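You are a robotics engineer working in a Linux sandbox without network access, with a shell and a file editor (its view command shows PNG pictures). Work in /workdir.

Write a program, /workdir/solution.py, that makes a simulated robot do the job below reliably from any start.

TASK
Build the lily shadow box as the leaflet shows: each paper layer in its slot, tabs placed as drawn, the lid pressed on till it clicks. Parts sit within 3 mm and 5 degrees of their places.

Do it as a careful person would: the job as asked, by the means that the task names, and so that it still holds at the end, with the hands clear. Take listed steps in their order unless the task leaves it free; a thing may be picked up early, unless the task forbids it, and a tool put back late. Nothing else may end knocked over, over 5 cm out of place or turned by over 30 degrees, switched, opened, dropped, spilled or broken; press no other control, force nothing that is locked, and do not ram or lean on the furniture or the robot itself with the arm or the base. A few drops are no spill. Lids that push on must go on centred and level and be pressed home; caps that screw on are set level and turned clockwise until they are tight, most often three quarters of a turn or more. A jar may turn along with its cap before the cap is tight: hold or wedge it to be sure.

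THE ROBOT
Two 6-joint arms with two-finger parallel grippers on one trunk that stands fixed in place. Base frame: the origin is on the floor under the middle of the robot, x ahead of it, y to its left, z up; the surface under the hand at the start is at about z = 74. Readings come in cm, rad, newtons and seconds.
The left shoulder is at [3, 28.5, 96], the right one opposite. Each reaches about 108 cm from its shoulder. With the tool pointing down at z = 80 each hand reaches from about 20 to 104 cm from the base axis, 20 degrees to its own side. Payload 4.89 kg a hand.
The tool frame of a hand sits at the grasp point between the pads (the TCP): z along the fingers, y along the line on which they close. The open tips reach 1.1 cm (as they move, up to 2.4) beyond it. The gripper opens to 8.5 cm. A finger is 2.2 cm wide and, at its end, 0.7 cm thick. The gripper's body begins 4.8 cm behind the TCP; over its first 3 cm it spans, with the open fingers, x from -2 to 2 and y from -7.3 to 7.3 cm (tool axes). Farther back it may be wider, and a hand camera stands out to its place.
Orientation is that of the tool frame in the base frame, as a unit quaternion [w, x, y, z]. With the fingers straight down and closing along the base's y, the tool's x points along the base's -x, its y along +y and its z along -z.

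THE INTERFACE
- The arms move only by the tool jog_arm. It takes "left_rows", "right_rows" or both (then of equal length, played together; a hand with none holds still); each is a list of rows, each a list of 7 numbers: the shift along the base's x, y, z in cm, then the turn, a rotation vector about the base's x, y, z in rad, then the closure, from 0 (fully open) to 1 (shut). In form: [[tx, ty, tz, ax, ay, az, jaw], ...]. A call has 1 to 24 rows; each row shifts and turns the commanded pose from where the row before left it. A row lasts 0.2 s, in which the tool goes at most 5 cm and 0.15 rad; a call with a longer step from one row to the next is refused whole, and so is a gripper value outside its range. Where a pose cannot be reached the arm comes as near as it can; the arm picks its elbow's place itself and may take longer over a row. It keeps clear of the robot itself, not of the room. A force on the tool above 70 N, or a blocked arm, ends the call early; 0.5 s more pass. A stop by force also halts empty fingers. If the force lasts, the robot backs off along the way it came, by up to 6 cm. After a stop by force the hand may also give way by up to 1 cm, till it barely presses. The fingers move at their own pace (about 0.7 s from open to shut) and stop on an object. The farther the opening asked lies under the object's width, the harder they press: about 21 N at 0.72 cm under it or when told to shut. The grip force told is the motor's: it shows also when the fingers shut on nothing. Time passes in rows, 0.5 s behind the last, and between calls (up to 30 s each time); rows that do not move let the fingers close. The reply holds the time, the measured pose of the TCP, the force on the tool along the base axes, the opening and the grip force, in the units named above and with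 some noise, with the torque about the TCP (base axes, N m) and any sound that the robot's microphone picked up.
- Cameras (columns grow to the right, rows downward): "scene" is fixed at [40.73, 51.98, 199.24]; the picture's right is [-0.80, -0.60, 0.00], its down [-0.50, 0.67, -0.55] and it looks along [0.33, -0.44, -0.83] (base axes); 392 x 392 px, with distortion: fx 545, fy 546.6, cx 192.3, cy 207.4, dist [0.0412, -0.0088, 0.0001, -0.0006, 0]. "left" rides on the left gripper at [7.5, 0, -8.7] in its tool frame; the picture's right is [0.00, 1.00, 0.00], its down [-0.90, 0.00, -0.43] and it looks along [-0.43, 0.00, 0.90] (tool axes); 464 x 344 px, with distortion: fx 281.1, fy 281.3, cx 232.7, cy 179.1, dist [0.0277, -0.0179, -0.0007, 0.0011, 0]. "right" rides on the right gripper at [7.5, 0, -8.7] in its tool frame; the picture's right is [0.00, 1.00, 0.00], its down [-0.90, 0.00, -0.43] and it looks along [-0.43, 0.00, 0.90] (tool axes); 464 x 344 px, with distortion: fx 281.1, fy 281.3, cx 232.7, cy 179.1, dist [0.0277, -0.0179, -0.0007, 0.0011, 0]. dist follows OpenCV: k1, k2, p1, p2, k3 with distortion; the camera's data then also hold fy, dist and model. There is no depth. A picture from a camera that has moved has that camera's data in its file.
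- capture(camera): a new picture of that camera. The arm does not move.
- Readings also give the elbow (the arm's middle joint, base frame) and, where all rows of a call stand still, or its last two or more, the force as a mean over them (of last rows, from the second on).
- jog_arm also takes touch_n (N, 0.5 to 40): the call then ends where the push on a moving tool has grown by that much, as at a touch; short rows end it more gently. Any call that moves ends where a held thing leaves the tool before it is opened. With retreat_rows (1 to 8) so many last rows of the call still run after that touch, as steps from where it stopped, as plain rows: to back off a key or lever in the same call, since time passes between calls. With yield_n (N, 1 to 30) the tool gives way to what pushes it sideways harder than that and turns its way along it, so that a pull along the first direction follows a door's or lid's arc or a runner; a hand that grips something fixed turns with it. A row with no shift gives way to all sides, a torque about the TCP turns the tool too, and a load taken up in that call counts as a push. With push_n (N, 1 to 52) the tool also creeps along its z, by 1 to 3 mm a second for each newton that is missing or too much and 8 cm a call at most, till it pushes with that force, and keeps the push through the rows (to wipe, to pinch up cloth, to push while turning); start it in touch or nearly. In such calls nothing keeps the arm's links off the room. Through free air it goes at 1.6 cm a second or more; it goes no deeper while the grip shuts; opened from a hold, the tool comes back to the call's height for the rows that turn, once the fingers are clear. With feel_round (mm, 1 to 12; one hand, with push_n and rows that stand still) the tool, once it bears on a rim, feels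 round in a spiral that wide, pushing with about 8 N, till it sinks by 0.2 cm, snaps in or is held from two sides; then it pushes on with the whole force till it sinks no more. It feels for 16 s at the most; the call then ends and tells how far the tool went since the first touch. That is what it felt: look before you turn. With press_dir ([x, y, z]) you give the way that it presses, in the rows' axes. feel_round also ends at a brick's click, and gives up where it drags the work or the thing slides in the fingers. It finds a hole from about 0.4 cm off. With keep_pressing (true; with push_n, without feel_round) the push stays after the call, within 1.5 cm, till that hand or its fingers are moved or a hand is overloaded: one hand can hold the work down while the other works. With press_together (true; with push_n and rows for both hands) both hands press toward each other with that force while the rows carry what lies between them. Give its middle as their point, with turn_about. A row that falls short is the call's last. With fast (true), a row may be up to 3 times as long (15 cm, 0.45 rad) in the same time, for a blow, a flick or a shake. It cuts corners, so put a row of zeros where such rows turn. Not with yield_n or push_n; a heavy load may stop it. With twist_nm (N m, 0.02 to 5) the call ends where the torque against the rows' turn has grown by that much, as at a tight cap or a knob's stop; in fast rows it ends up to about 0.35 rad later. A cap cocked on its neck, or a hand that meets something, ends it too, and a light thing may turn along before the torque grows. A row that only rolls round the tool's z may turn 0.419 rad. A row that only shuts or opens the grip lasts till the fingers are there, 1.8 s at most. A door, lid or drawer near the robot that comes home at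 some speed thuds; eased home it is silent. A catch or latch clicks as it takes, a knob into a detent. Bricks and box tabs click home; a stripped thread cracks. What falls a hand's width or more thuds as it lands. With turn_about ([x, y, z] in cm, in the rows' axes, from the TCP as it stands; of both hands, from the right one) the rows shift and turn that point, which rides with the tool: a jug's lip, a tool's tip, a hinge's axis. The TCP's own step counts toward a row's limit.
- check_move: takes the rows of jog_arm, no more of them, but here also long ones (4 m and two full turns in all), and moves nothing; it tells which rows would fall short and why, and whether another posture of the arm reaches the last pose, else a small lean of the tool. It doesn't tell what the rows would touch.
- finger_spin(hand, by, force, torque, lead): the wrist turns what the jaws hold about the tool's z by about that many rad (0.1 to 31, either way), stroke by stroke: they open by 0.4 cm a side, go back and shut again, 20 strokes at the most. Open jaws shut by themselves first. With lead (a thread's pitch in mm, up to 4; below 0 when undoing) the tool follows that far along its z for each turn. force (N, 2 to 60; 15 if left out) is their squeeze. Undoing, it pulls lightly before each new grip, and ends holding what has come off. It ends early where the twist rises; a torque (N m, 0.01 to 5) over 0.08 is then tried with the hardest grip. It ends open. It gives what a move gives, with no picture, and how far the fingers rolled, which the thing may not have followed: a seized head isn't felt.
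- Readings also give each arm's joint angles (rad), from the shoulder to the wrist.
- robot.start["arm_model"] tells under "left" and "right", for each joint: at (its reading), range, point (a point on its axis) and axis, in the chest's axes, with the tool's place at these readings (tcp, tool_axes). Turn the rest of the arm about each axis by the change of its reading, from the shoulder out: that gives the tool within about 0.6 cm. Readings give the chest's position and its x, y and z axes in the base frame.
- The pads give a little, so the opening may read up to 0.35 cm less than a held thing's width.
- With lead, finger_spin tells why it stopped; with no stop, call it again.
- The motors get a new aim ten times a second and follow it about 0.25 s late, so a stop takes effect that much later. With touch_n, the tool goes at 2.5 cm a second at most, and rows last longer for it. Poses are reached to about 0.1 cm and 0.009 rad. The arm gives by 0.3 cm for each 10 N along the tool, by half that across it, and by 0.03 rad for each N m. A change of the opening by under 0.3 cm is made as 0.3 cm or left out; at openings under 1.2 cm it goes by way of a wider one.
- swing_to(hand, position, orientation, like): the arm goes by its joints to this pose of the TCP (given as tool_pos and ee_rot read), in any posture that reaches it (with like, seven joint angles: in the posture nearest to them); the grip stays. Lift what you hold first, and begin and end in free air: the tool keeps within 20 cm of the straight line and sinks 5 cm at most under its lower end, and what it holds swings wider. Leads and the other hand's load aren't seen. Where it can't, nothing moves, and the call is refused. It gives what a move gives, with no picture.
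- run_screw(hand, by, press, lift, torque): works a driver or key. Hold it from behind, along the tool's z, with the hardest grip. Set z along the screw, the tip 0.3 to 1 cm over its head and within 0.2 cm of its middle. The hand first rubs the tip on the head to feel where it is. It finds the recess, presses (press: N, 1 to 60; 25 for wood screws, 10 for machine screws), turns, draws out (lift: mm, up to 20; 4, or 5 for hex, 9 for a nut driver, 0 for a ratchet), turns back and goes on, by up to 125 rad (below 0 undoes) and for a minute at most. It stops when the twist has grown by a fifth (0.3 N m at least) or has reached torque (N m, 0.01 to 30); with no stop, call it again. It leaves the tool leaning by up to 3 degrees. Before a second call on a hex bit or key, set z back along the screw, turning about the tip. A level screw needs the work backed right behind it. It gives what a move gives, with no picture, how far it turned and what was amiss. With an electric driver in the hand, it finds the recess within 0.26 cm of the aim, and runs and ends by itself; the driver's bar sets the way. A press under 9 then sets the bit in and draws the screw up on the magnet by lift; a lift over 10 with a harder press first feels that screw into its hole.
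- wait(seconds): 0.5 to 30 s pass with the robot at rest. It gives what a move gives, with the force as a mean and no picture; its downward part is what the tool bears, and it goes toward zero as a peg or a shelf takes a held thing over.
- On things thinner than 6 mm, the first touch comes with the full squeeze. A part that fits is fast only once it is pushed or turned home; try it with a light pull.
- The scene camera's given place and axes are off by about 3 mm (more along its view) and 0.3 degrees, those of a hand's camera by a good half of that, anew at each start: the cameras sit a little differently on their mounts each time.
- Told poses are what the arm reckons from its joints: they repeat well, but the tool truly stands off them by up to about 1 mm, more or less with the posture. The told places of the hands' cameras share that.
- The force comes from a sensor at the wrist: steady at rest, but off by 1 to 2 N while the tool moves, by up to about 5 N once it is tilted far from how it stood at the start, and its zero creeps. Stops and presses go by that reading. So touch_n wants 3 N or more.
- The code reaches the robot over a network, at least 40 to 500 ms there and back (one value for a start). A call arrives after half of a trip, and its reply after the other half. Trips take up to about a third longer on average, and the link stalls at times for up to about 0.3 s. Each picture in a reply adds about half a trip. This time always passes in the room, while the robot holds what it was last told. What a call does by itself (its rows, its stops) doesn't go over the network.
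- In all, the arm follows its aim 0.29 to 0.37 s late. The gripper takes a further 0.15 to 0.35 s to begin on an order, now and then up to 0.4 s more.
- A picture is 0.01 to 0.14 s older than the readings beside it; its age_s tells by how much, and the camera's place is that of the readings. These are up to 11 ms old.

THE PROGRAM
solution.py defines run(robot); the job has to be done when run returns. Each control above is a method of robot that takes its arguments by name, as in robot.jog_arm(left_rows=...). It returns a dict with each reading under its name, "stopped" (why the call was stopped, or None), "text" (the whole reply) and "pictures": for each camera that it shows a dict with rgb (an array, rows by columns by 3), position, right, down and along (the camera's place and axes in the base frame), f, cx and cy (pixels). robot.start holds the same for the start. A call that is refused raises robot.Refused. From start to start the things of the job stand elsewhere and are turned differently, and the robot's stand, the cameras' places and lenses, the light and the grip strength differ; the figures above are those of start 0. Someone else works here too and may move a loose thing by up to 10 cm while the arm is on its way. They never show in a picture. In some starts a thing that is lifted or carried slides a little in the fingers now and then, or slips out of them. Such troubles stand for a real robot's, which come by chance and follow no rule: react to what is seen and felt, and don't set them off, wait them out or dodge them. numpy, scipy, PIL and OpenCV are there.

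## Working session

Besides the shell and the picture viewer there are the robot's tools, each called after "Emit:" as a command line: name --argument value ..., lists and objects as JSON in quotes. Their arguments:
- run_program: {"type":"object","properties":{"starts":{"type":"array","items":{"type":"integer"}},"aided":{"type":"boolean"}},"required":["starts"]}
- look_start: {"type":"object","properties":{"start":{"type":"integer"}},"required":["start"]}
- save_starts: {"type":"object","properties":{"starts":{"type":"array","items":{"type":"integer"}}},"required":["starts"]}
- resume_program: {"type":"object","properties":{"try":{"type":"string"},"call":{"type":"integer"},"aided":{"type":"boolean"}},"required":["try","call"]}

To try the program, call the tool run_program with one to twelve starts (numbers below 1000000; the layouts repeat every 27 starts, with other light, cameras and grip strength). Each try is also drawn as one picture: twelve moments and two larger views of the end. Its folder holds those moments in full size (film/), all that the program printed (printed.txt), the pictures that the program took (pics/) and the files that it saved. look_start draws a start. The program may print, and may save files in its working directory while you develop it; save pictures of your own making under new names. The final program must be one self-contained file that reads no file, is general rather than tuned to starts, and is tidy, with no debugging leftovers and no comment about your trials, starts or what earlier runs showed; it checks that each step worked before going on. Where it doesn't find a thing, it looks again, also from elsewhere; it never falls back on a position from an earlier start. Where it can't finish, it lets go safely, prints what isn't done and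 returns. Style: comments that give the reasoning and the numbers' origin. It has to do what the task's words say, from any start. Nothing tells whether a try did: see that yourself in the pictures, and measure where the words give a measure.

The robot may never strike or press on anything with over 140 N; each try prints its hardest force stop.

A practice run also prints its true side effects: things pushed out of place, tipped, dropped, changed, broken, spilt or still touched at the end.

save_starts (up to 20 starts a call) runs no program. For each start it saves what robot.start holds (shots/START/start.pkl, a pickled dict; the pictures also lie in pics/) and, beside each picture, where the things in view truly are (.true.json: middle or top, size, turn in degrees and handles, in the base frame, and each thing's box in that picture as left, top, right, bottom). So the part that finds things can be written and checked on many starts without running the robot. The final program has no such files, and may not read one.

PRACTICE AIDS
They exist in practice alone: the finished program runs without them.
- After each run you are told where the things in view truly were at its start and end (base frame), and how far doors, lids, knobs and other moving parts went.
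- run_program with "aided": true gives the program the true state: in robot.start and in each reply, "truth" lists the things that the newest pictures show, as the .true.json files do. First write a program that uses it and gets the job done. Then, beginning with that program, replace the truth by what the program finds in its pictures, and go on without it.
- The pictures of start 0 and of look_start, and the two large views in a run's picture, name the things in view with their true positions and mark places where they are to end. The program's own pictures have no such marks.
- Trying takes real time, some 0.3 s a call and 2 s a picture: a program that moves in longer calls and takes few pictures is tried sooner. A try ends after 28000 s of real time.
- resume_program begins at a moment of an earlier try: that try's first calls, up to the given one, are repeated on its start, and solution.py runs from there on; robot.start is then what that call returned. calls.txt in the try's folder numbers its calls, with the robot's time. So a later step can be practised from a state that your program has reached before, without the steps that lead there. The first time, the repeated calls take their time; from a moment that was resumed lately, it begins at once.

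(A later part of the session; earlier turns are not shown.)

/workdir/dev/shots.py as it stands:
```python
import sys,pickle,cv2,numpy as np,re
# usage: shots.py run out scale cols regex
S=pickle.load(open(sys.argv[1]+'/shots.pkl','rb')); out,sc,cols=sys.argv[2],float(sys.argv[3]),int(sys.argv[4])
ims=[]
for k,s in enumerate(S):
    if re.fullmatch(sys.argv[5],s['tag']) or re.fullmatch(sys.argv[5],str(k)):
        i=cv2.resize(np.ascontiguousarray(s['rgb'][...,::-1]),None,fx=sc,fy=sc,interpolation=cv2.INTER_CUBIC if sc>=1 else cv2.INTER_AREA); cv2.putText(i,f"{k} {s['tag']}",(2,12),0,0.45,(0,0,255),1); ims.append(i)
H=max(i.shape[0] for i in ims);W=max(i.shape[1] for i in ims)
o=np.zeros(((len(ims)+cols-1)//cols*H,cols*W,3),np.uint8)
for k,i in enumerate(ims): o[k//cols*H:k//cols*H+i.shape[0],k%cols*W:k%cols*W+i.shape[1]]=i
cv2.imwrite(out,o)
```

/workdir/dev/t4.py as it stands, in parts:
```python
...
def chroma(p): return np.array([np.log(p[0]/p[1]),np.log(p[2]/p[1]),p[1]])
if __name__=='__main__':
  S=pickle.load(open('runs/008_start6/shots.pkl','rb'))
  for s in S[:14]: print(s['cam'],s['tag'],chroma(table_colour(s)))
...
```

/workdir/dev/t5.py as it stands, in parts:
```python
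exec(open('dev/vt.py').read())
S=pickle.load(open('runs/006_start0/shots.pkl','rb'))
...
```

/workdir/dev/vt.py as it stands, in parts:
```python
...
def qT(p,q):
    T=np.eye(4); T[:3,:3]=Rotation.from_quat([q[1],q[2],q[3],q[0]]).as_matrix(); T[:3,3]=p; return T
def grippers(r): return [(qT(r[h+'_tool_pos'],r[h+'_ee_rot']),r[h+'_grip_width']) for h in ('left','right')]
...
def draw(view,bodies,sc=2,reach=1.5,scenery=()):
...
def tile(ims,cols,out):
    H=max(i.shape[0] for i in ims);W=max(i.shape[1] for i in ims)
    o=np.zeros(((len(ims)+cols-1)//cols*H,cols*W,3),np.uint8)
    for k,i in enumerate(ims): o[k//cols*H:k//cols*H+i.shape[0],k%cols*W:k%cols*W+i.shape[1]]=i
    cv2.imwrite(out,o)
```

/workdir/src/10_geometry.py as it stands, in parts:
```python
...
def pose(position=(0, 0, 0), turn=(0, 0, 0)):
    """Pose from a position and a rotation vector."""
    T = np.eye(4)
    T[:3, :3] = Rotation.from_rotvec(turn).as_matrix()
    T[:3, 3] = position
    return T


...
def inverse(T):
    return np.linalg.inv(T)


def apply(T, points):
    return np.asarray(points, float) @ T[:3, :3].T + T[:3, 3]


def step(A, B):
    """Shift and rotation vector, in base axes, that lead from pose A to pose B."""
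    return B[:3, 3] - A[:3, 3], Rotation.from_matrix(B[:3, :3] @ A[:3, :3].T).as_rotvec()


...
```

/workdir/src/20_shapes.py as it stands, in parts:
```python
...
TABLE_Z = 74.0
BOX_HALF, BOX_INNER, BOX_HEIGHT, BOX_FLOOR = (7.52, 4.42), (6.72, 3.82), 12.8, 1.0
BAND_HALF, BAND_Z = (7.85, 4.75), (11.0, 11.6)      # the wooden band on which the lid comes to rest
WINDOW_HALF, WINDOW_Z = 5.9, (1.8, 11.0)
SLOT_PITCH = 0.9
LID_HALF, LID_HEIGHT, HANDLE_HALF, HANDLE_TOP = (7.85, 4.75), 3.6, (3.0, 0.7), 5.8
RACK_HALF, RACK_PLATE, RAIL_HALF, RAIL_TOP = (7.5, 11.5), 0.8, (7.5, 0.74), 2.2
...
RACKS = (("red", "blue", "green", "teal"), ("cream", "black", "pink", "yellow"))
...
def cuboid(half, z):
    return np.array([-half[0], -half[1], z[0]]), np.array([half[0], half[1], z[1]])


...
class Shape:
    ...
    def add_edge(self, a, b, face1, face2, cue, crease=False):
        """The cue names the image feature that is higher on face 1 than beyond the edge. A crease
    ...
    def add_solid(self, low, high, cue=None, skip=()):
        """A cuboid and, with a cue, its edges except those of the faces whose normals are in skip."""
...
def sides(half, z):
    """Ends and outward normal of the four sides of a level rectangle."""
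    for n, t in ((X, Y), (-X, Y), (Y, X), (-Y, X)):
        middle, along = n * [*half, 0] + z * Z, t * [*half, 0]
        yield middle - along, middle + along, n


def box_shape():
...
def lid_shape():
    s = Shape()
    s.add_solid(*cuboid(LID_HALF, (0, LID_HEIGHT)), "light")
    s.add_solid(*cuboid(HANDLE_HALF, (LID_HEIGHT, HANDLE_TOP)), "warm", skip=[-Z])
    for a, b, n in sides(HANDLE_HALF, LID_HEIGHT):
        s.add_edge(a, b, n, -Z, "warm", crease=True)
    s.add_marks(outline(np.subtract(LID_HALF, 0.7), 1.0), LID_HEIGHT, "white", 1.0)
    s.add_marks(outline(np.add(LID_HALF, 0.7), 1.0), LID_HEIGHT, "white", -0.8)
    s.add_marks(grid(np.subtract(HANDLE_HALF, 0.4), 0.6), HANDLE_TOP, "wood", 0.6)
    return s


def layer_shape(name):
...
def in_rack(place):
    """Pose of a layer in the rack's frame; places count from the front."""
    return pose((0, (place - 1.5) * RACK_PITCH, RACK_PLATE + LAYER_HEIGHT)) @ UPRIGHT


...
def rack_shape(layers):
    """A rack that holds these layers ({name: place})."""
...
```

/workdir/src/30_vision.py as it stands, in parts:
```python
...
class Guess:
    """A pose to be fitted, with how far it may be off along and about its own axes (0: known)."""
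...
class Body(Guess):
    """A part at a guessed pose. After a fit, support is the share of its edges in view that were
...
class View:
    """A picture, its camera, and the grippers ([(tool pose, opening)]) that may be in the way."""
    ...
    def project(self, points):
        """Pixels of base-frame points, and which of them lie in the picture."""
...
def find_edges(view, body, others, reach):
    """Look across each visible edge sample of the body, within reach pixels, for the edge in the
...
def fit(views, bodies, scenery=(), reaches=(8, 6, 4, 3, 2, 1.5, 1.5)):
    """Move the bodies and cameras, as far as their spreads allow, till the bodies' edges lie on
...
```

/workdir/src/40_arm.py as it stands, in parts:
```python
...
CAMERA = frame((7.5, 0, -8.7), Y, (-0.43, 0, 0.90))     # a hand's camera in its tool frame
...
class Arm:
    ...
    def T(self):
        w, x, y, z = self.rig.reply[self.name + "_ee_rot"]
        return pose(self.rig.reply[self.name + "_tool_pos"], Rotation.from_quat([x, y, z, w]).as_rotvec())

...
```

```bash
cd /workdir; cut -c1-250 runs/009_start6/printed.txt | sed "s/'size': [^]]*], //g; s/'foot_top_z': //g; s/'name': //g; s/'centre': //g" | head -32; python dev/shots.py runs/009_start6 view/a.png 0.5 6 '.*'
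```

```text
lid grip 1.4 [ 0.3 -0.1  0.3]
[-0.3, 0.0, -1.0]
(0, 0, -0.5) [-0.01  0.01 -0.51] [0.    0.003 0.   ] [-0.052  0.012 -0.51 ]
(0, 0, -0.5) [ 0.03 -0.01 -0.44] [-0.    -0.003 -0.   ] [ 0.072 -0.012 -0.44 ]
(0.05, 0, 0) [ 0.   -0.01 -0.02] [0. 0. 0.] [ 0.   -0.01 -0.02]
(0.05, 0, 0) [ 0.09  0.02 -0.04] [0.    0.003 0.   ] [ 0.048  0.022 -0.04 ]
(0.05, 0, 0) [0.   0.01 0.01] [-0.    -0.003 -0.   ] [0.042 0.008 0.01 ]
(-0.05, 0, 0) [ 0.   -0.01  0.  ] [0. 0. 0.] [ 0.   -0.01  0.  ]
(-0.05, 0, 0) [-0.09  0.   -0.01] [0. 0. 0.] [-0.09  0.   -0.01]
(-0.05, 0, 0) [-0.01 -0.01  0.  ] [0. 0. 0.] [-0.01 -0.01  0.  ]
(0, 0.05, 0) [-0.01  0.09 -0.04] [0. 0. 0.] [-0.01  0.09 -0.04]
(0, 0.05, 0) [0.   0.   0.01] [0. 0. 0.] [0.   0.   0.01]
(0, 0.05, 0) [0.01 0.12 0.05] [0.    0.003 0.   ] [-0.032  0.122  0.05 ]
(0, -0.05, 0) [-0.01 -0.11 -0.04] [-0.    -0.003 -0.   ] [ 0.032 -0.112 -0.04 ]
(0, -0.05, 0) [0. 0. 0.] [0. 0. 0.] [0. 0. 0.]
(0, -0.05, 0) [0. 0. 0.] [0. 0. 0.] [0. 0. 0.]
(0, 0, 0) [0. 0. 0.] [0. 0. 0.] [0. 0. 0.]
(0, 0, 0) [0. 0. 0.] [0. 0. 0.] [0. 0. 0.]
(0, 0, 0) [-0.01  0.    0.  ] [0. 0. 0.] [-0.01  0.    0.  ]
(0, 0, 0.5) [ 0.01 -0.03  0.51] [0.    0.003 0.   ] [-0.032 -0.028  0.51 ]
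(0, 0, 0.5) [0.01 0.02 0.49] [-0.    -0.003 -0.   ] [0.052 0.018 0.49 ]
(0, 0, -0.5) [-0.03 -0.03 -0.5 ] [0.    0.003 0.   ] [-0.072 -0.028 -0.5  ]
(0, 0, -0.5) [ 0.03  0.01 -0.42] [-0.    -0.003 -0.   ] [ 0.072  0.008 -0.42 ]
[{'shadow box', [77.3, -3.2, 80.4], 'yaw': 84.0, 'tilt': 0, [74.0, 86.8]}, {'shadow box lid', [77.3, -3.3, 90.2], 'yaw': -96.0, 'tilt': 0, 'foot_to
   [95 stopped: stopped in row 8 (right hand): the force on the tool changed by as much as was asked; the commanded pose now l]
12.149999999999991 [-0.4  0.1  0.6]
[{'shadow box', [77.3, -3.2, 80.4], 'yaw': 84.0, 'tilt': 0, [74.0, 86.8]}, {'shadow box lid', [77.4, -3.2, 89.0], 'yaw': -96.0, 'tilt': 0, 'foot_to
[-0.01  0.04 12.14] [-0.3  0.4  2.2]
[-0.01  0.04 12.13] [-0.7 -0.1  6.3]
[-0.01  0.05 12.13] [-1.1  0.1  8.1]
[-0.01  0.05 12.12] [-1.6 -0.3 11.6]
[ 0.    0.06 12.12] [-2.  -0.5 13.7]
```

View /workdir/view/a.png

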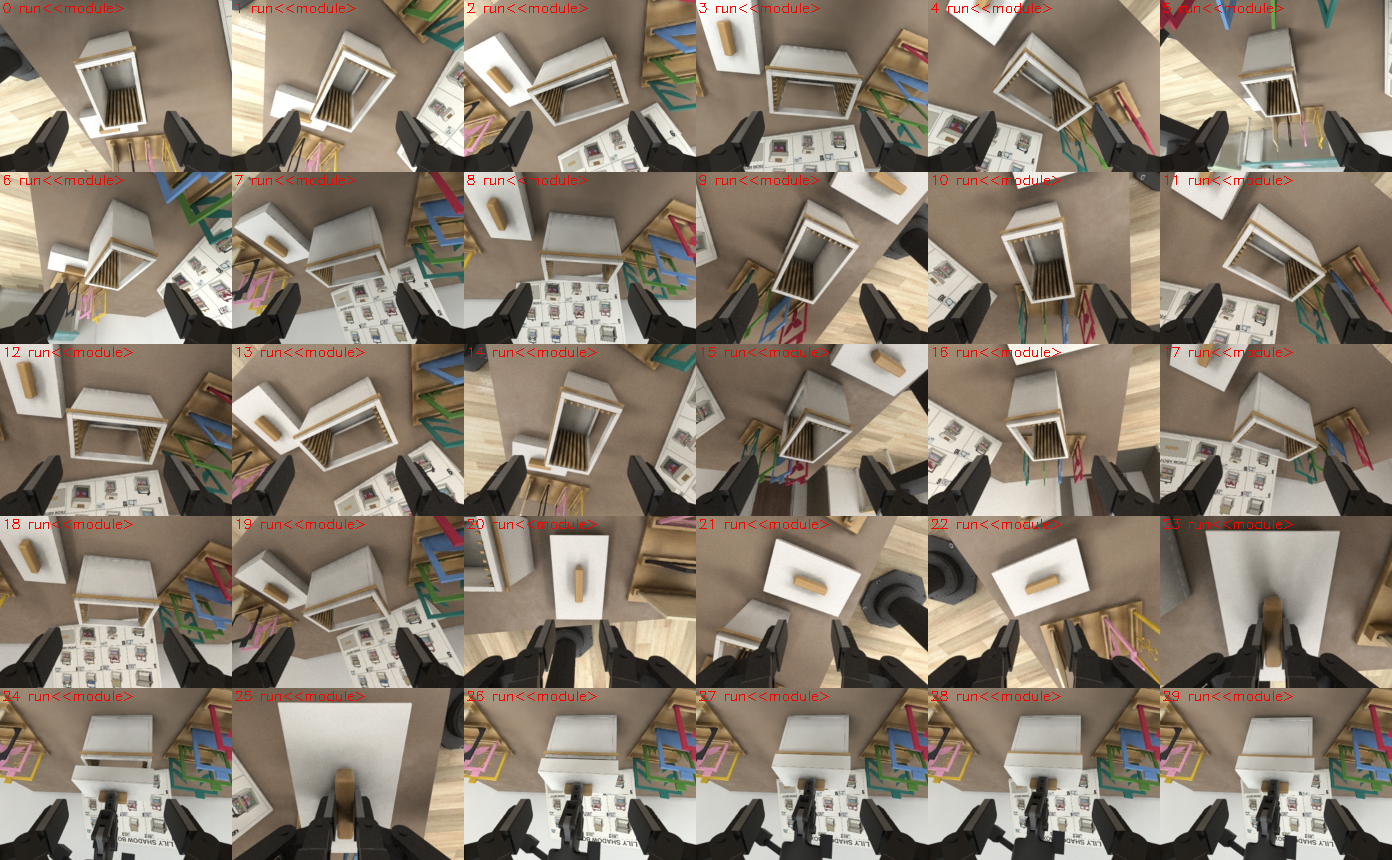

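```bash
cd /workdir; cat > dev/t6.py <<'E'
exec(open('dev/vt.py').read())
def report(V,body,others,reach=2):
    G={}
    for v in V:
        P,n,o,w,l=find_edges(v,body,others,reach)
        if not len(P): continue
        own=apply(inverse(body.T),P)
        for p,pw,nn,oo,ww in zip(own,P,n,o,w):
            k=np.abs(body.shape.edges[:,0]-p).sum(1).argmin(); e=body.shape.edges[k]
            ax=[i for i in range(3) if abs(e[1][i])<.5]
            key=tuple((('xyz'[i]),round(abs(p[i]),2)) for i in ax)
            uv=v.project(pw)[0]
            g=[nn@(v.project(pw+0.05*body.T[:3,i]*(np.sign(p[i]) if abs(p[i])>1e-6 else 1))[0]-uv)/0.05 for i in ax]
            G.setdefault(key,[]).append((*g,oo,ww))
    for k,a in sorted(G.items()):
        a=np.array(a); x=np.zeros(2)
        for _ in range(8):
            w=a[:,3]/(1+((a[:,2]-a[:,:2]@x)/.5)**2)**2; H=(a[:,:2].T*w)@a[:,:2]+np.eye(2)*20; x=np.linalg.solve(H,a[:,:2].T@(w*a[:,2]))
        print(k,len(a),'->',np.array([k[0][1],k[1][1]])+x,'sd',np.sqrt(np.diag(np.linalg.inv(H)))*.5,'mean off px %.2f'%np.median(a[:,2]))
if __name__=='__main__':
  S=pickle.load(open('runs/009_start6/shots.pkl','rb'))
  M={h:Guess(np.eye(4),[.3]*3+[.005]*3) for h in('left','right')}
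  V=[View(s,M[s['cam']],grippers(s['read'])) for s in S[:23]]
  for v in V: v.sway=Guess(np.eye(4),[.03]*3+[.0005]*3)
  box=Body(box_shape(),pose((77.3,-3.2,74),np.radians(84)*Z),[1,1,.1,0,0,.05])
  lid=Body(lid_shape(),pose((69.6,-18.9,74),np.radians(-6)*Z),[1,1,.1,0,0,.05])
  fit(V,[box,lid]); print([m.change for m in M.values()],box.change,box.support,lid.change,lid.support)
  print(np.array([v.sway.change for v in V]).std(0))
  report(V,box,[lid],4);report(V,box,[lid],2); report(V,lid,[box],2)
E
sed -i 's/^BAND_HALF, BAND_Z = (7.85, 4.75), (11.0, 11.6)/BAND_HALF, BAND_Z = (7.85, 4.75), (11.4, 12.0)/; s/LID_HEIGHT, HANDLE_HALF, HANDLE_TOP = (7.85, 4.75), 3.6,/LID_HEIGHT, HANDLE_HALF, HANDLE_TOP = (7.85, 4.75), 3.4,/' src/20_shapes.py; python dev/t6.py
```

```text
[array([-0.016, -0.017, -0.654, -0.001,  0.003, -0.001]), array([ 0.223,  0.041,  0.253, -0.002,  0.005, -0.001])] [ 0.066  0.022  0.083  0.    -0.    -0.007] 0.9689995562057565 [-0.071 -0.032  0.074 -0.     0.    -0.   ] 0.7686241725914169
[0.046 0.03  0.03  0.    0.    0.   ]
(('x', np.float64(6.72)), ('z', np.float64(12.8))) 783 -> [ 6.714 12.787] sd [0.002 0.003] mean off px 0.10
(('x', np.float64(7.52)), ('y', np.float64(4.42))) 1067 -> [7.51  4.412] sd [0.003 0.004] mean off px -0.10
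(('x', np.float64(7.52)), ('z', np.float64(0.0))) 264 -> [7.52 0.07] sd [0.008 0.023] mean off px -0.21
(('x', np.float64(7.52)), ('z', np.float64(12.0))) 264 -> [ 7.562 11.98 ] sd [0.006 0.011] mean off px 0.64
(('x', np.float64(7.52)), ('z', np.float64(12.8))) 572 -> [ 7.519 12.831] sd [0.004 0.006] mean off px 0.18
(('y', np.float64(3.82)), ('z', np.float64(12.8))) 1349 -> [ 3.783 12.79 ] sd [0.002 0.003] mean off px 0.41
(('y', np.float64(4.42)), ('z', np.float64(0.0))) 481 -> [4.416 0.001] sd [0.007 0.015] mean off px -0.04
(('y', np.float64(4.42)), ('z', np.float64(12.0))) 481 -> [ 4.482 11.983] sd [0.006 0.008] mean off px 0.69
(('y', np.float64(4.42)), ('z', np.float64(12.8))) 891 -> [ 4.432 12.811] sd [0.004 0.005] mean off px 0.17
(('x', np.float64(6.72)), ('z', np.float64(12.8))) 783 -> [ 6.723 12.792] sd [0.002 0.003] mean off px -0.01
(('x', np.float64(7.52)), ('y', np.float64(4.42))) 1067 -> [7.51  4.411] sd [0.003 0.003] mean off px -0.12
(('x', np.float64(7.52)), ('z', np.float64(0.0))) 264 -> [7.524 0.07 ] sd [0.008 0.022] mean off px -0.15
(('x', np.float64(7.52)), ('z', np.float64(12.0))) 264 -> [ 7.525 12.006] sd [0.006 0.012] mean off px 0.03
(('x', np.float64(7.52)), ('z', np.float64(12.8))) 572 -> [ 7.517 12.816] sd [0.004 0.006] mean off px 0.06
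(('y', np.float64(3.82)), ('z', np.float64(12.8))) 1349 -> [ 3.798 12.795] sd [0.002 0.002] mean off px 0.21
(('y', np.float64(4.42)), ('z', np.float64(0.0))) 481 -> [4.42  0.005] sd [0.007 0.015] mean off px -0.03
(('y', np.float64(4.42)), ('z', np.float64(12.0))) 481 -> [ 4.431 12.008] sd [0.005 0.008] mean off px 0.05
(('y', np.float64(4.42)), ('z', np.float64(12.8))) 891 -> [ 4.426 12.797] sd [0.003 0.005] mean off px 0.04
(('x', np.float64(3.0)), ('y', np.float64(0.7))) 164 -> [2.922 0.595] sd [0.008 0.008] mean off px -1.29
(('x', np.float64(3.0)), ('z', np.float64(3.4))) 25 -> [2.918 3.483] sd [0.029 0.057] mean off px -1.18
(('x', np.float64(3.0)), ('z', np.float64(5.8))) 68 -> [2.998 5.602] sd [0.014 0.025] mean off px -0.88
(('x', np.float64(7.85)), ('y', np.float64(4.75))) 168 -> [7.871 4.737] sd [0.008 0.008] mean off px 0.07
(('x', np.float64(7.85)), ('z', np.float64(0.0))) 78 -> [ 7.867 -0.006] sd [0.009 0.037] mean off px 0.18
(('x', np.float64(7.85)), ('z', np.float64(3.4))) 528 -> [7.866 3.373] sd [0.004 0.009] mean off px 0.02
(('y', np.float64(0.7)), ('z', np.float64(3.4))) 208 -> [0.633 3.526] sd [0.01  0.016] mean off px -1.08
(('y', np.float64(0.7)), ('z', np.float64(5.8))) 267 -> [0.703 5.626] sd [0.006 0.01 ] mean off px -1.05
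(('y', np.float64(4.75)), ('z', np.float64(0.0))) 474 -> [4.762 0.004] sd [0.004 0.01 ] mean off px 0.09
(('y', np.float64(4.75)), ('z', np.float64(3.4))) 686 -> [4.752 3.407] sd [0.003 0.006] mean off px 0.05
```

```bash
cd /workdir; python - <<'E'
s=open('src/20_shapes.py').read()
s=s.replace("(7.52, 4.42), (6.72, 3.82), 12.8, 1.0","(7.525, 4.425), (6.725, 3.81), 12.8, 1.0")
s=s.replace('''    s.add_solid(*cuboid(HANDLE_HALF, (LID_HEIGHT, HANDLE_TOP)), "warm", skip=[-Z])
    for a, b, n in sides(HANDLE_HALF, LID_HEIGHT):
        s.add_edge(a, b, n, -Z, "warm", crease=True)
''','''    s.add_solid(*cuboid(HANDLE_HALF, (LID_HEIGHT, HANDLE_TOP)))
''')
open('src/20_shapes.py','w').write(s)
s=open('dev/t6.py').read()
s=s.replace("key=tuple((('xyz'[i]),round(abs(p[i]),2)) for i in ax)","key=tuple((('xyz'[i]),round(float(abs(p[i]) if sym or i==2 else p[i]),2)) for i in ax)").replace("reach=2):","reach=2,sym=True):").replace("(np.sign(p[i]) if abs(p[i])>1e-6 else 1)","(np.sign(p[i]) if abs(p[i])>1e-6 and (sym or i==2) else 1)").replace("        a=np.array(a); x","        if len(a)<8: continue\n        a=np.array(a); x")
open('dev/t6.py','w').write(s)
E
cat > dev/t7.py <<'E'
__name__='x'
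exec(open('dev/t6.py').read())
S=pickle.load(open('runs/009_start6/shots.pkl','rb'))
M={h:Guess(np.eye(4),[.2,.2,.4]+[.004]*3) for h in('left','right')}
V=[View(s,M[s['cam']],grippers(s['read'])) for s in S[:23]]
for v in V: v.sway=Guess(np.eye(4),[.04]*3+[.0005]*3)
box=Body(box_shape(),pose((77.3,-3.2,74),np.radians(84)*Z),[1,1,.1,0,0,.05])
fit(V,[box]); pickle.dump({h:m.T for h,m in M.items()},open('dev/mount6.pkl','wb'))
M={h:Guess(m.T) for h,m in M.items()}
for v,s in zip(V,S): v.mount=M[s['cam']]; v.sway=Guess(v.sway.T)
S2=pickle.load(open('runs/008_start6/shots.pkl','rb'))
V+=[View(s,M[s['cam']],grippers(s['read'])) for s in S2 if s['tag'] in('precream','preblue')]
box=Body(box.shape,box.T)
ims=[]
for names,c,yaw in ((RACKS[0],(82.1,18.8,74),-109),(RACKS[1],(73.8,-38.3,74),-101)):
    T=pose(c,np.radians(yaw)*Z)
    rack=Body(rack_shape({}),T,[.3,.3,.05,0,0,.01])
    Ls=[Body(layer_shape(n),T@in_rack(k),[.3,.05,.3,.03,.01,.003]) for k,n in enumerate(names)]
    fit(V,[rack]+Ls,[box],reaches=(4,3,3,2,2,1.5)); print(rack.change,rack.support); report(V,rack,Ls+[box],2)
    for n,l in zip(names,Ls):
        print(n,l.support,apply(inverse(rack.T)@l.T,[[0,0,0],[0,-13.6,0]]).ravel()); 
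    ims+=[draw(v,[rack]+Ls,1.5,scenery=[box]) for v in (V[-1:]+V[2:3] if not ims else V[-2:-1]+V[13:14])]
    for n,l in zip(names,Ls):
        # tab centre
        k=(np.abs(l.shape.edges[:,1,1])>.5)&(l.shape.edges[:,0,1]>-1.8)
        out=[]
        for v in V:
            P,nn,o,w,_=find_edges(v,l,[x for x in Ls if x is not l]+[box],4)
            if not len(P): continue
            own=apply(inverse(l.T),P); m=(own[:,1]>-1.75)&(own[:,1]<-.05)&(w>.5)
            g=((v.project(P+.05*l.T[:3,0])[0]-v.project(P)[0])*nn).sum(1)/.05
            m&=abs(g)>4
            out+=list(zip(own[m,0],own[m,0]+o[m]/g[m]))
        out=np.array(out)
        if len(out): print(n,[(round(x,2),(out[:,0].round(2)==x).sum(),np.median(out[out[:,0].round(2)==x,1]).round(2)) for x in np.unique(out[:,0].round(2))])
tile(ims,2,'view/a.png')
E
python dev/t7.py | sed 's/np.float64//g; s/np.int64//g'
```

```text
[-0.141 -0.162  0.069  0.    -0.     0.   ] 0.7257141787561172
(('x', 7.5), ('z', 0.0)) 635 -> [ 7.493 -0.009] sd [0.007 0.011] mean off px -0.04
(('x', 7.5), ('z', 0.8)) 75 -> [7.525 0.777] sd [0.033 0.031] mean off px -0.14
(('y', 11.5), ('z', 0.0)) 156 -> [11.515  0.07 ] sd [0.009 0.04 ] mean off px 0.03
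(('y', 11.5), ('z', 0.8)) 241 -> [11.501  0.847] sd [0.008 0.026] mean off px 0.08
red 0.8105545707359056 [-0.048 -8.473 14.227 -0.011 -9.015  0.637]
blue 0.8177233632685332 [-0.004 -2.427 14.403  0.041 -2.931  0.812]
green 0.7936707553371247 [-0.023  2.683 14.409 -0.003  3.066  0.815]
teal 0.7484702476251763 [-0.033  8.755 14.394 -0.037  9.179  0.801]
red [((3.0), (4), (3.27)), ((5.4), (15), (5.35))]
blue [((-0.0), (8), (0.12)), ((2.4), (8), (2.39))]
green [((-2.4), (4), (-2.58)), ((-0.0), (12), (-0.39))]
teal [((-2.4), (3), (-2.1)), ((0.0), (8), (-0.11))]
[-0.097 -0.083  0.119 -0.    -0.     0.005] 0.659929942523954
(('x', 7.5), ('z', 0.0)) 638 -> [7.495 0.01 ] sd [0.008 0.011] mean off px -0.02
(('x', 7.5), ('z', 0.8)) 101 -> [7.501 0.816] sd [0.037 0.027] mean off px 0.06
(('y', 11.5), ('z', 0.0)) 50 -> [11.5   -0.044] sd [0.023 0.084] mean off px 0.01
(('y', 11.5), ('z', 0.8)) 241 -> [11.508  0.762] sd [0.011 0.027] mean off px 0.01
cream 0.7587222175999444 [ 0.21  -8.534 14.382  0.189 -9.057  0.792]
black 0.8428595827194283 [ 0.313 -2.723 14.298  0.315 -3.224  0.708]
pink 0.6227443813169432 [ 0.088  3.318 14.139  0.097  2.984  0.543]
yellow 0.7357791295790727 [ 0.105  9.394 14.268  0.117  9.028  0.673]
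black [((-5.4), (4), (-5.18)), ((-3.0), (2), (-3.47))]
pink [((-5.4), (4), (-5.33)), ((-3.0), (4), (-2.93))]
```

View /workdir/view/a.png

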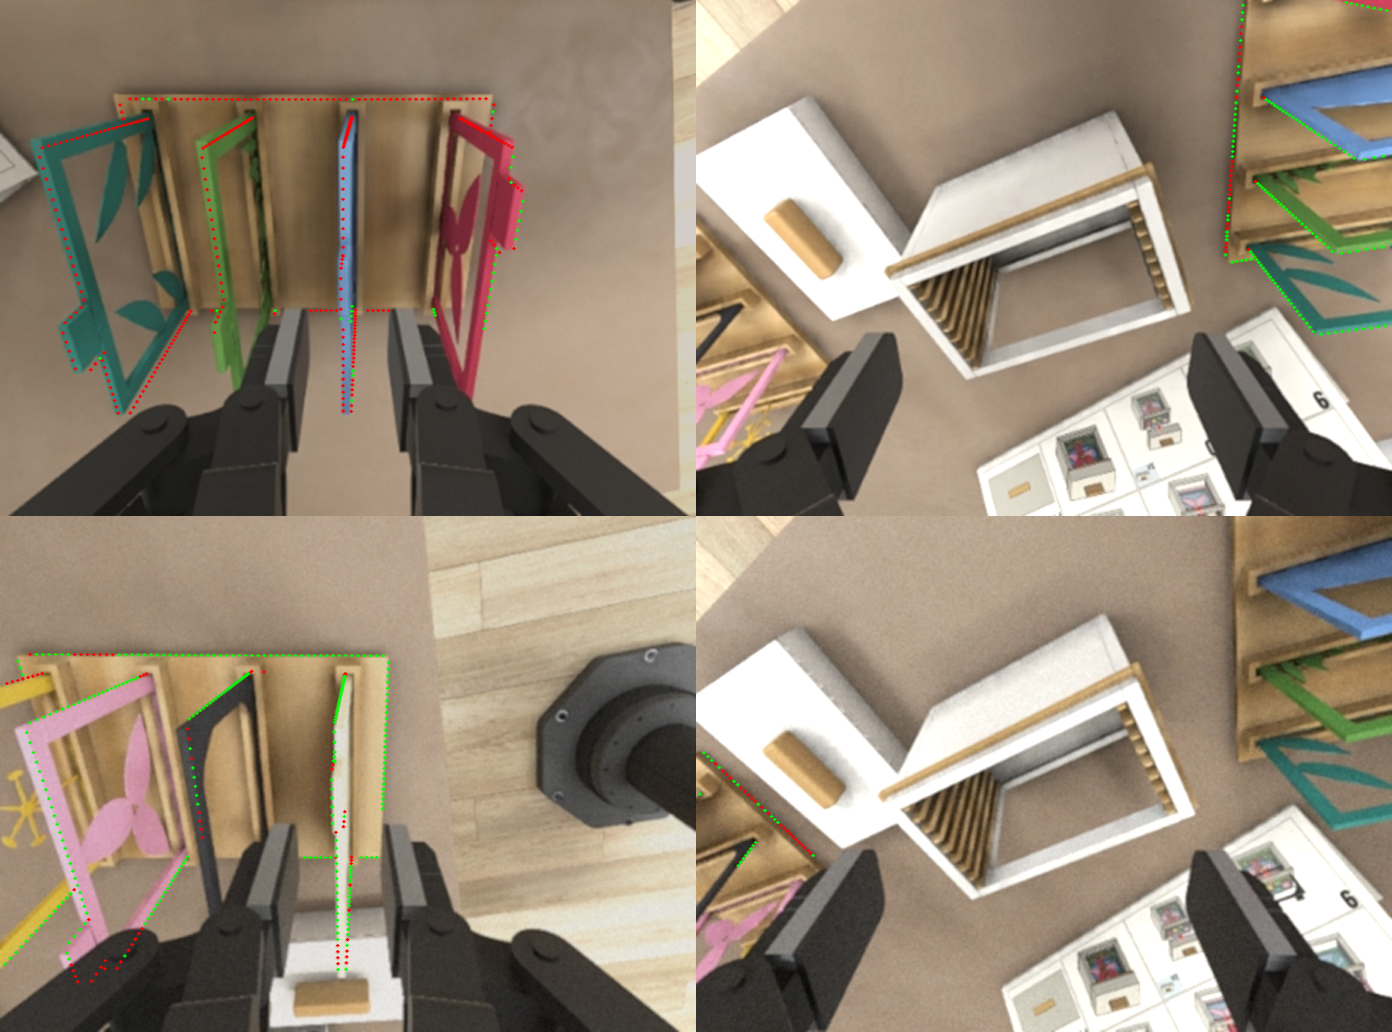

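```bash
cd /workdir; cat > dev/t8.py <<'E'
__name__='x'
exec(open('dev/t6.py').read())
for run,sel in (('008',lambda k,s:k<30 and s['tag'][:2] in('wa','ov','in')),('009',lambda k,s:k<20),('009',lambda k,s:k<20 and k%2),('009',lambda k,s:k<20 and k%2==0)):
  S=pickle.load(open(f'runs/{run}_start6/shots.pkl','rb'))
  M={h:Guess(np.eye(4),[.2,.2,.4]+[.004]*3) for h in('left','right')}
  V=[View(s,M[s['cam']],grippers(s['read'])) for k,s in enumerate(S) if sel(k,s)]
  for v in V: v.sway=Guess(np.eye(4),[.04]*3+[.0005]*3)
  box=Body(box_shape(),pose((77.3,-3.2,74),np.radians(84)*Z),[1,1,.1,0,0,.05])
  fit(V,[box]); print(run,[m.change*[1,1,1,1000,1000,1000] for m in M.values()],box.change,box.support)
  if run=='008' or len(V)>15: print(np.array([v.sway.change*[1,1,1,1000,1000,1000] for v in V]))
for r in('008','009'):
  a=cv2.imread(f'runs/{r}_start6/pics/000_left.png').astype(float)
  print(a.mean())
  if r=='009': print(np.abs(a-b).mean())
  b=a
E
python dev/t8.py
```

```text
008 [array([-0.035, -0.02 , -0.522,  0.032,  3.316, -1.066]), array([ 0.281,  0.039,  0.251, -0.824,  1.392, -4.157])] [ 0.007  0.004 -0.004  0.    -0.    -0.004] 0.8709590589941926
[[-0.006  0.023 -0.044 -0.086  0.015 -0.132]
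 [ 0.093  0.036  0.015 -0.165  0.497 -0.138]
 [ 0.059 -0.004  0.059  0.115  0.22  -0.009]
 [-0.027  0.045 -0.022 -0.198 -0.159 -0.027]
 [-0.037 -0.011  0.006  0.027 -0.163  0.007]
 [-0.029 -0.048  0.047  0.271 -0.139  0.067]
 [-0.016  0.039 -0.006 -0.212 -0.065 -0.001]
 [ 0.053  0.058  0.007 -0.22   0.23  -0.01 ]
 [ 0.05   0.055  0.035 -0.202  0.208  0.026]
 [-0.006  0.04  -0.063 -0.118 -0.018 -0.065]
 [-0.033 -0.077 -0.007  0.348 -0.173  0.09 ]
 [-0.053 -0.078 -0.008  0.356 -0.23   0.074]
 [-0.012  0.041 -0.027 -0.256 -0.067 -0.053]
 [-0.014 -0.041 -0.018  0.217 -0.068 -0.001]
 [-0.013 -0.075  0.026  0.112 -0.013  0.09 ]]
009 [array([ 0.009, -0.009, -0.662, -0.302,  1.856, -0.574]), array([ 0.237,  0.049,  0.202, -1.304,  3.268, -1.937])] [ 0.04   0.027  0.076  0.    -0.    -0.007] 0.9799943493674921
[[-0.069 -0.005  0.023  0.123 -0.281  0.01 ]
 [-0.042 -0.02   0.002  0.095 -0.027  0.065]
 [ 0.037 -0.058 -0.003  0.344  0.065 -0.002]
 [ 0.054 -0.013  0.005 -0.086  0.198  0.025]
 [ 0.087  0.023  0.052 -0.027  0.325 -0.166]
 [-0.072  0.018 -0.011  0.003 -0.359 -0.095]
 [-0.051  0.018 -0.039  0.082 -0.154  0.21 ]
 [ 0.005  0.019 -0.019 -0.25   0.004  0.011]
 [ 0.05   0.017 -0.015 -0.288  0.26  -0.069]
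 [ 0.025 -0.059  0.008  0.579  0.307  0.241]
 [-0.026 -0.038  0.001  0.483 -0.205 -0.159]
 [-0.044 -0.009  0.021  0.032 -0.219 -0.02 ]
 [-0.021  0.009  0.027 -0.352 -0.119 -0.077]
 [ 0.044  0.042  0.015 -0.404  0.262  0.195]
 [ 0.065  0.034  0.009 -0.064  0.269  0.215]
 [ 0.025 -0.059 -0.023  0.525  0.196  0.069]
 [-0.031 -0.028 -0.05   0.344 -0.24  -0.218]
 [-0.059  0.028  0.001 -0.165 -0.451 -0.355]
 [ 0.01   0.035 -0.014 -0.475  0.039 -0.147]
 [ 0.022  0.048  0.008 -0.524  0.213  0.225]]
009 [array([-0.026, -0.053, -0.649, -0.604,  2.445, -1.024]), array([ 0.218,  0.016,  0.234, -1.309,  4.368, -2.004])] [ 0.052  0.043  0.035  0.    -0.    -0.006] 0.9771687713503322
009 [array([ 0.035,  0.007, -0.652, -0.058,  1.172,  0.11 ]), array([ 0.289,  0.058,  0.191, -1.297,  0.773, -2.14 ])] [ 0.025  0.014  0.082  0.    -0.    -0.008] 0.9822071590023446
185.70187199278269
185.70187199278269
0.0
```

```bash
cd /workdir; cat > dev/t8.py <<'E'
exec(open('dev/vt.py').read()); exec(open('src/40_arm.py').read())
for run in ('008','009'):
  S=pickle.load(open(f'runs/{run}_start6/shots.pkl','rb'))
  for s in S[:14]:
    v=View(s,Guess(np.eye(4)),[]); r=s['read']; h=s['cam']
    D=inverse(qT(r[h+'_tool_pos'],r[h+'_ee_rot'])@CAMERA)@v.told
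    print(s['tag'],h,s['age_s'],*step(np.eye(4),D))
E
python dev/t8.py
```

```text
precream right 0.036 [-0.039  0.001 -0.05 ] [ 0.001  0.001 -0.001]
gripcream right 0.043 [-0.003  0.048 -0.119] [0.001 0.    0.   ]
liftcream right 0.046 [-0.026 -0.022 -0.145] [-0.001  0.002  0.   ]
watchhicream left 0.036 [ 0.007 -0.002 -0.003] [ 0.001 -0.001 -0.001]
overcream right 0.035 [ 0.022  0.118 -0.124] [ 0.002 -0.001 -0.   ]
incream right 0.044 [ 0.009  0.111 -0.116] [ 0.001  0.001 -0.001]
preblue left 0.028 [-0.047  0.007 -0.026] [ 0.001 -0.001 -0.001]
gripblue left 0.055 [-0.052  0.004 -0.031] [ 0.001  0.002 -0.001]
liftblue left 0.038 [-0.062 -0.028 -0.024] [0.001 0.001 0.   ]
watchhiblue right 0.049 [-0.024  0.073 -0.065] [0.    0.001 0.   ]
overblue left 0.051 [ 0.08   0.025 -0.03 ] [ 0.003 -0.001 -0.   ]
inblue left 0.039 [ 0.059  0.01  -0.015] [ 0.001 -0.001 -0.   ]
preteal left 0.036 [ 0.041  0.02  -0.05 ] [ 0.002 -0.001 -0.001]
gripteal left 0.046 [ 0.053 -0.007 -0.028] [ 0.001 -0.    -0.   ]
run<<module> left 0.027 [ 0.05   0.011 -0.016] [ 0.001  0.    -0.   ]
run<<module> left 0.049 [0.031 0.015 0.022] [ 0.     0.001 -0.   ]
run<<module> left 0.027 [-0.032  0.052  0.015] [-0.     0.001 -0.   ]
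run<<module> left 0.033 [-0.014  0.046  0.04 ] [0.003 0.    0.001]
run<<module> left 0.055 [-0.069  0.039  0.029] [0.001 0.002 0.001]
run<<module> left 0.049 [ 0.061  0.014 -0.041] [ 0.002  0.    -0.001]
run<<module> left 0.046 [0.057 0.01  0.035] [-0.    -0.    -0.001]
run<<module> left 0.056 [0.001 0.021 0.005] [0.    0.001 0.001]
run<<module> left 0.045 [0.006 0.017 0.043] [0.001 0.001 0.001]
run<<module> right 0.041 [-0.009  0.011 -0.119] [-0.    -0.001 -0.002]
run<<module> right 0.029 [-0.022  0.08  -0.15 ] [ 0.002  0.002 -0.   ]
run<<module> right 0.041 [-0.036  0.074 -0.131] [ 0.002  0.003 -0.001]
run<<module> right 0.044 [-0.03   0.082 -0.107] [ 0.002  0.002 -0.   ]
run<<module> right 0.032 [-0.047  0.079 -0.085] [ 0.     0.    -0.002]
```

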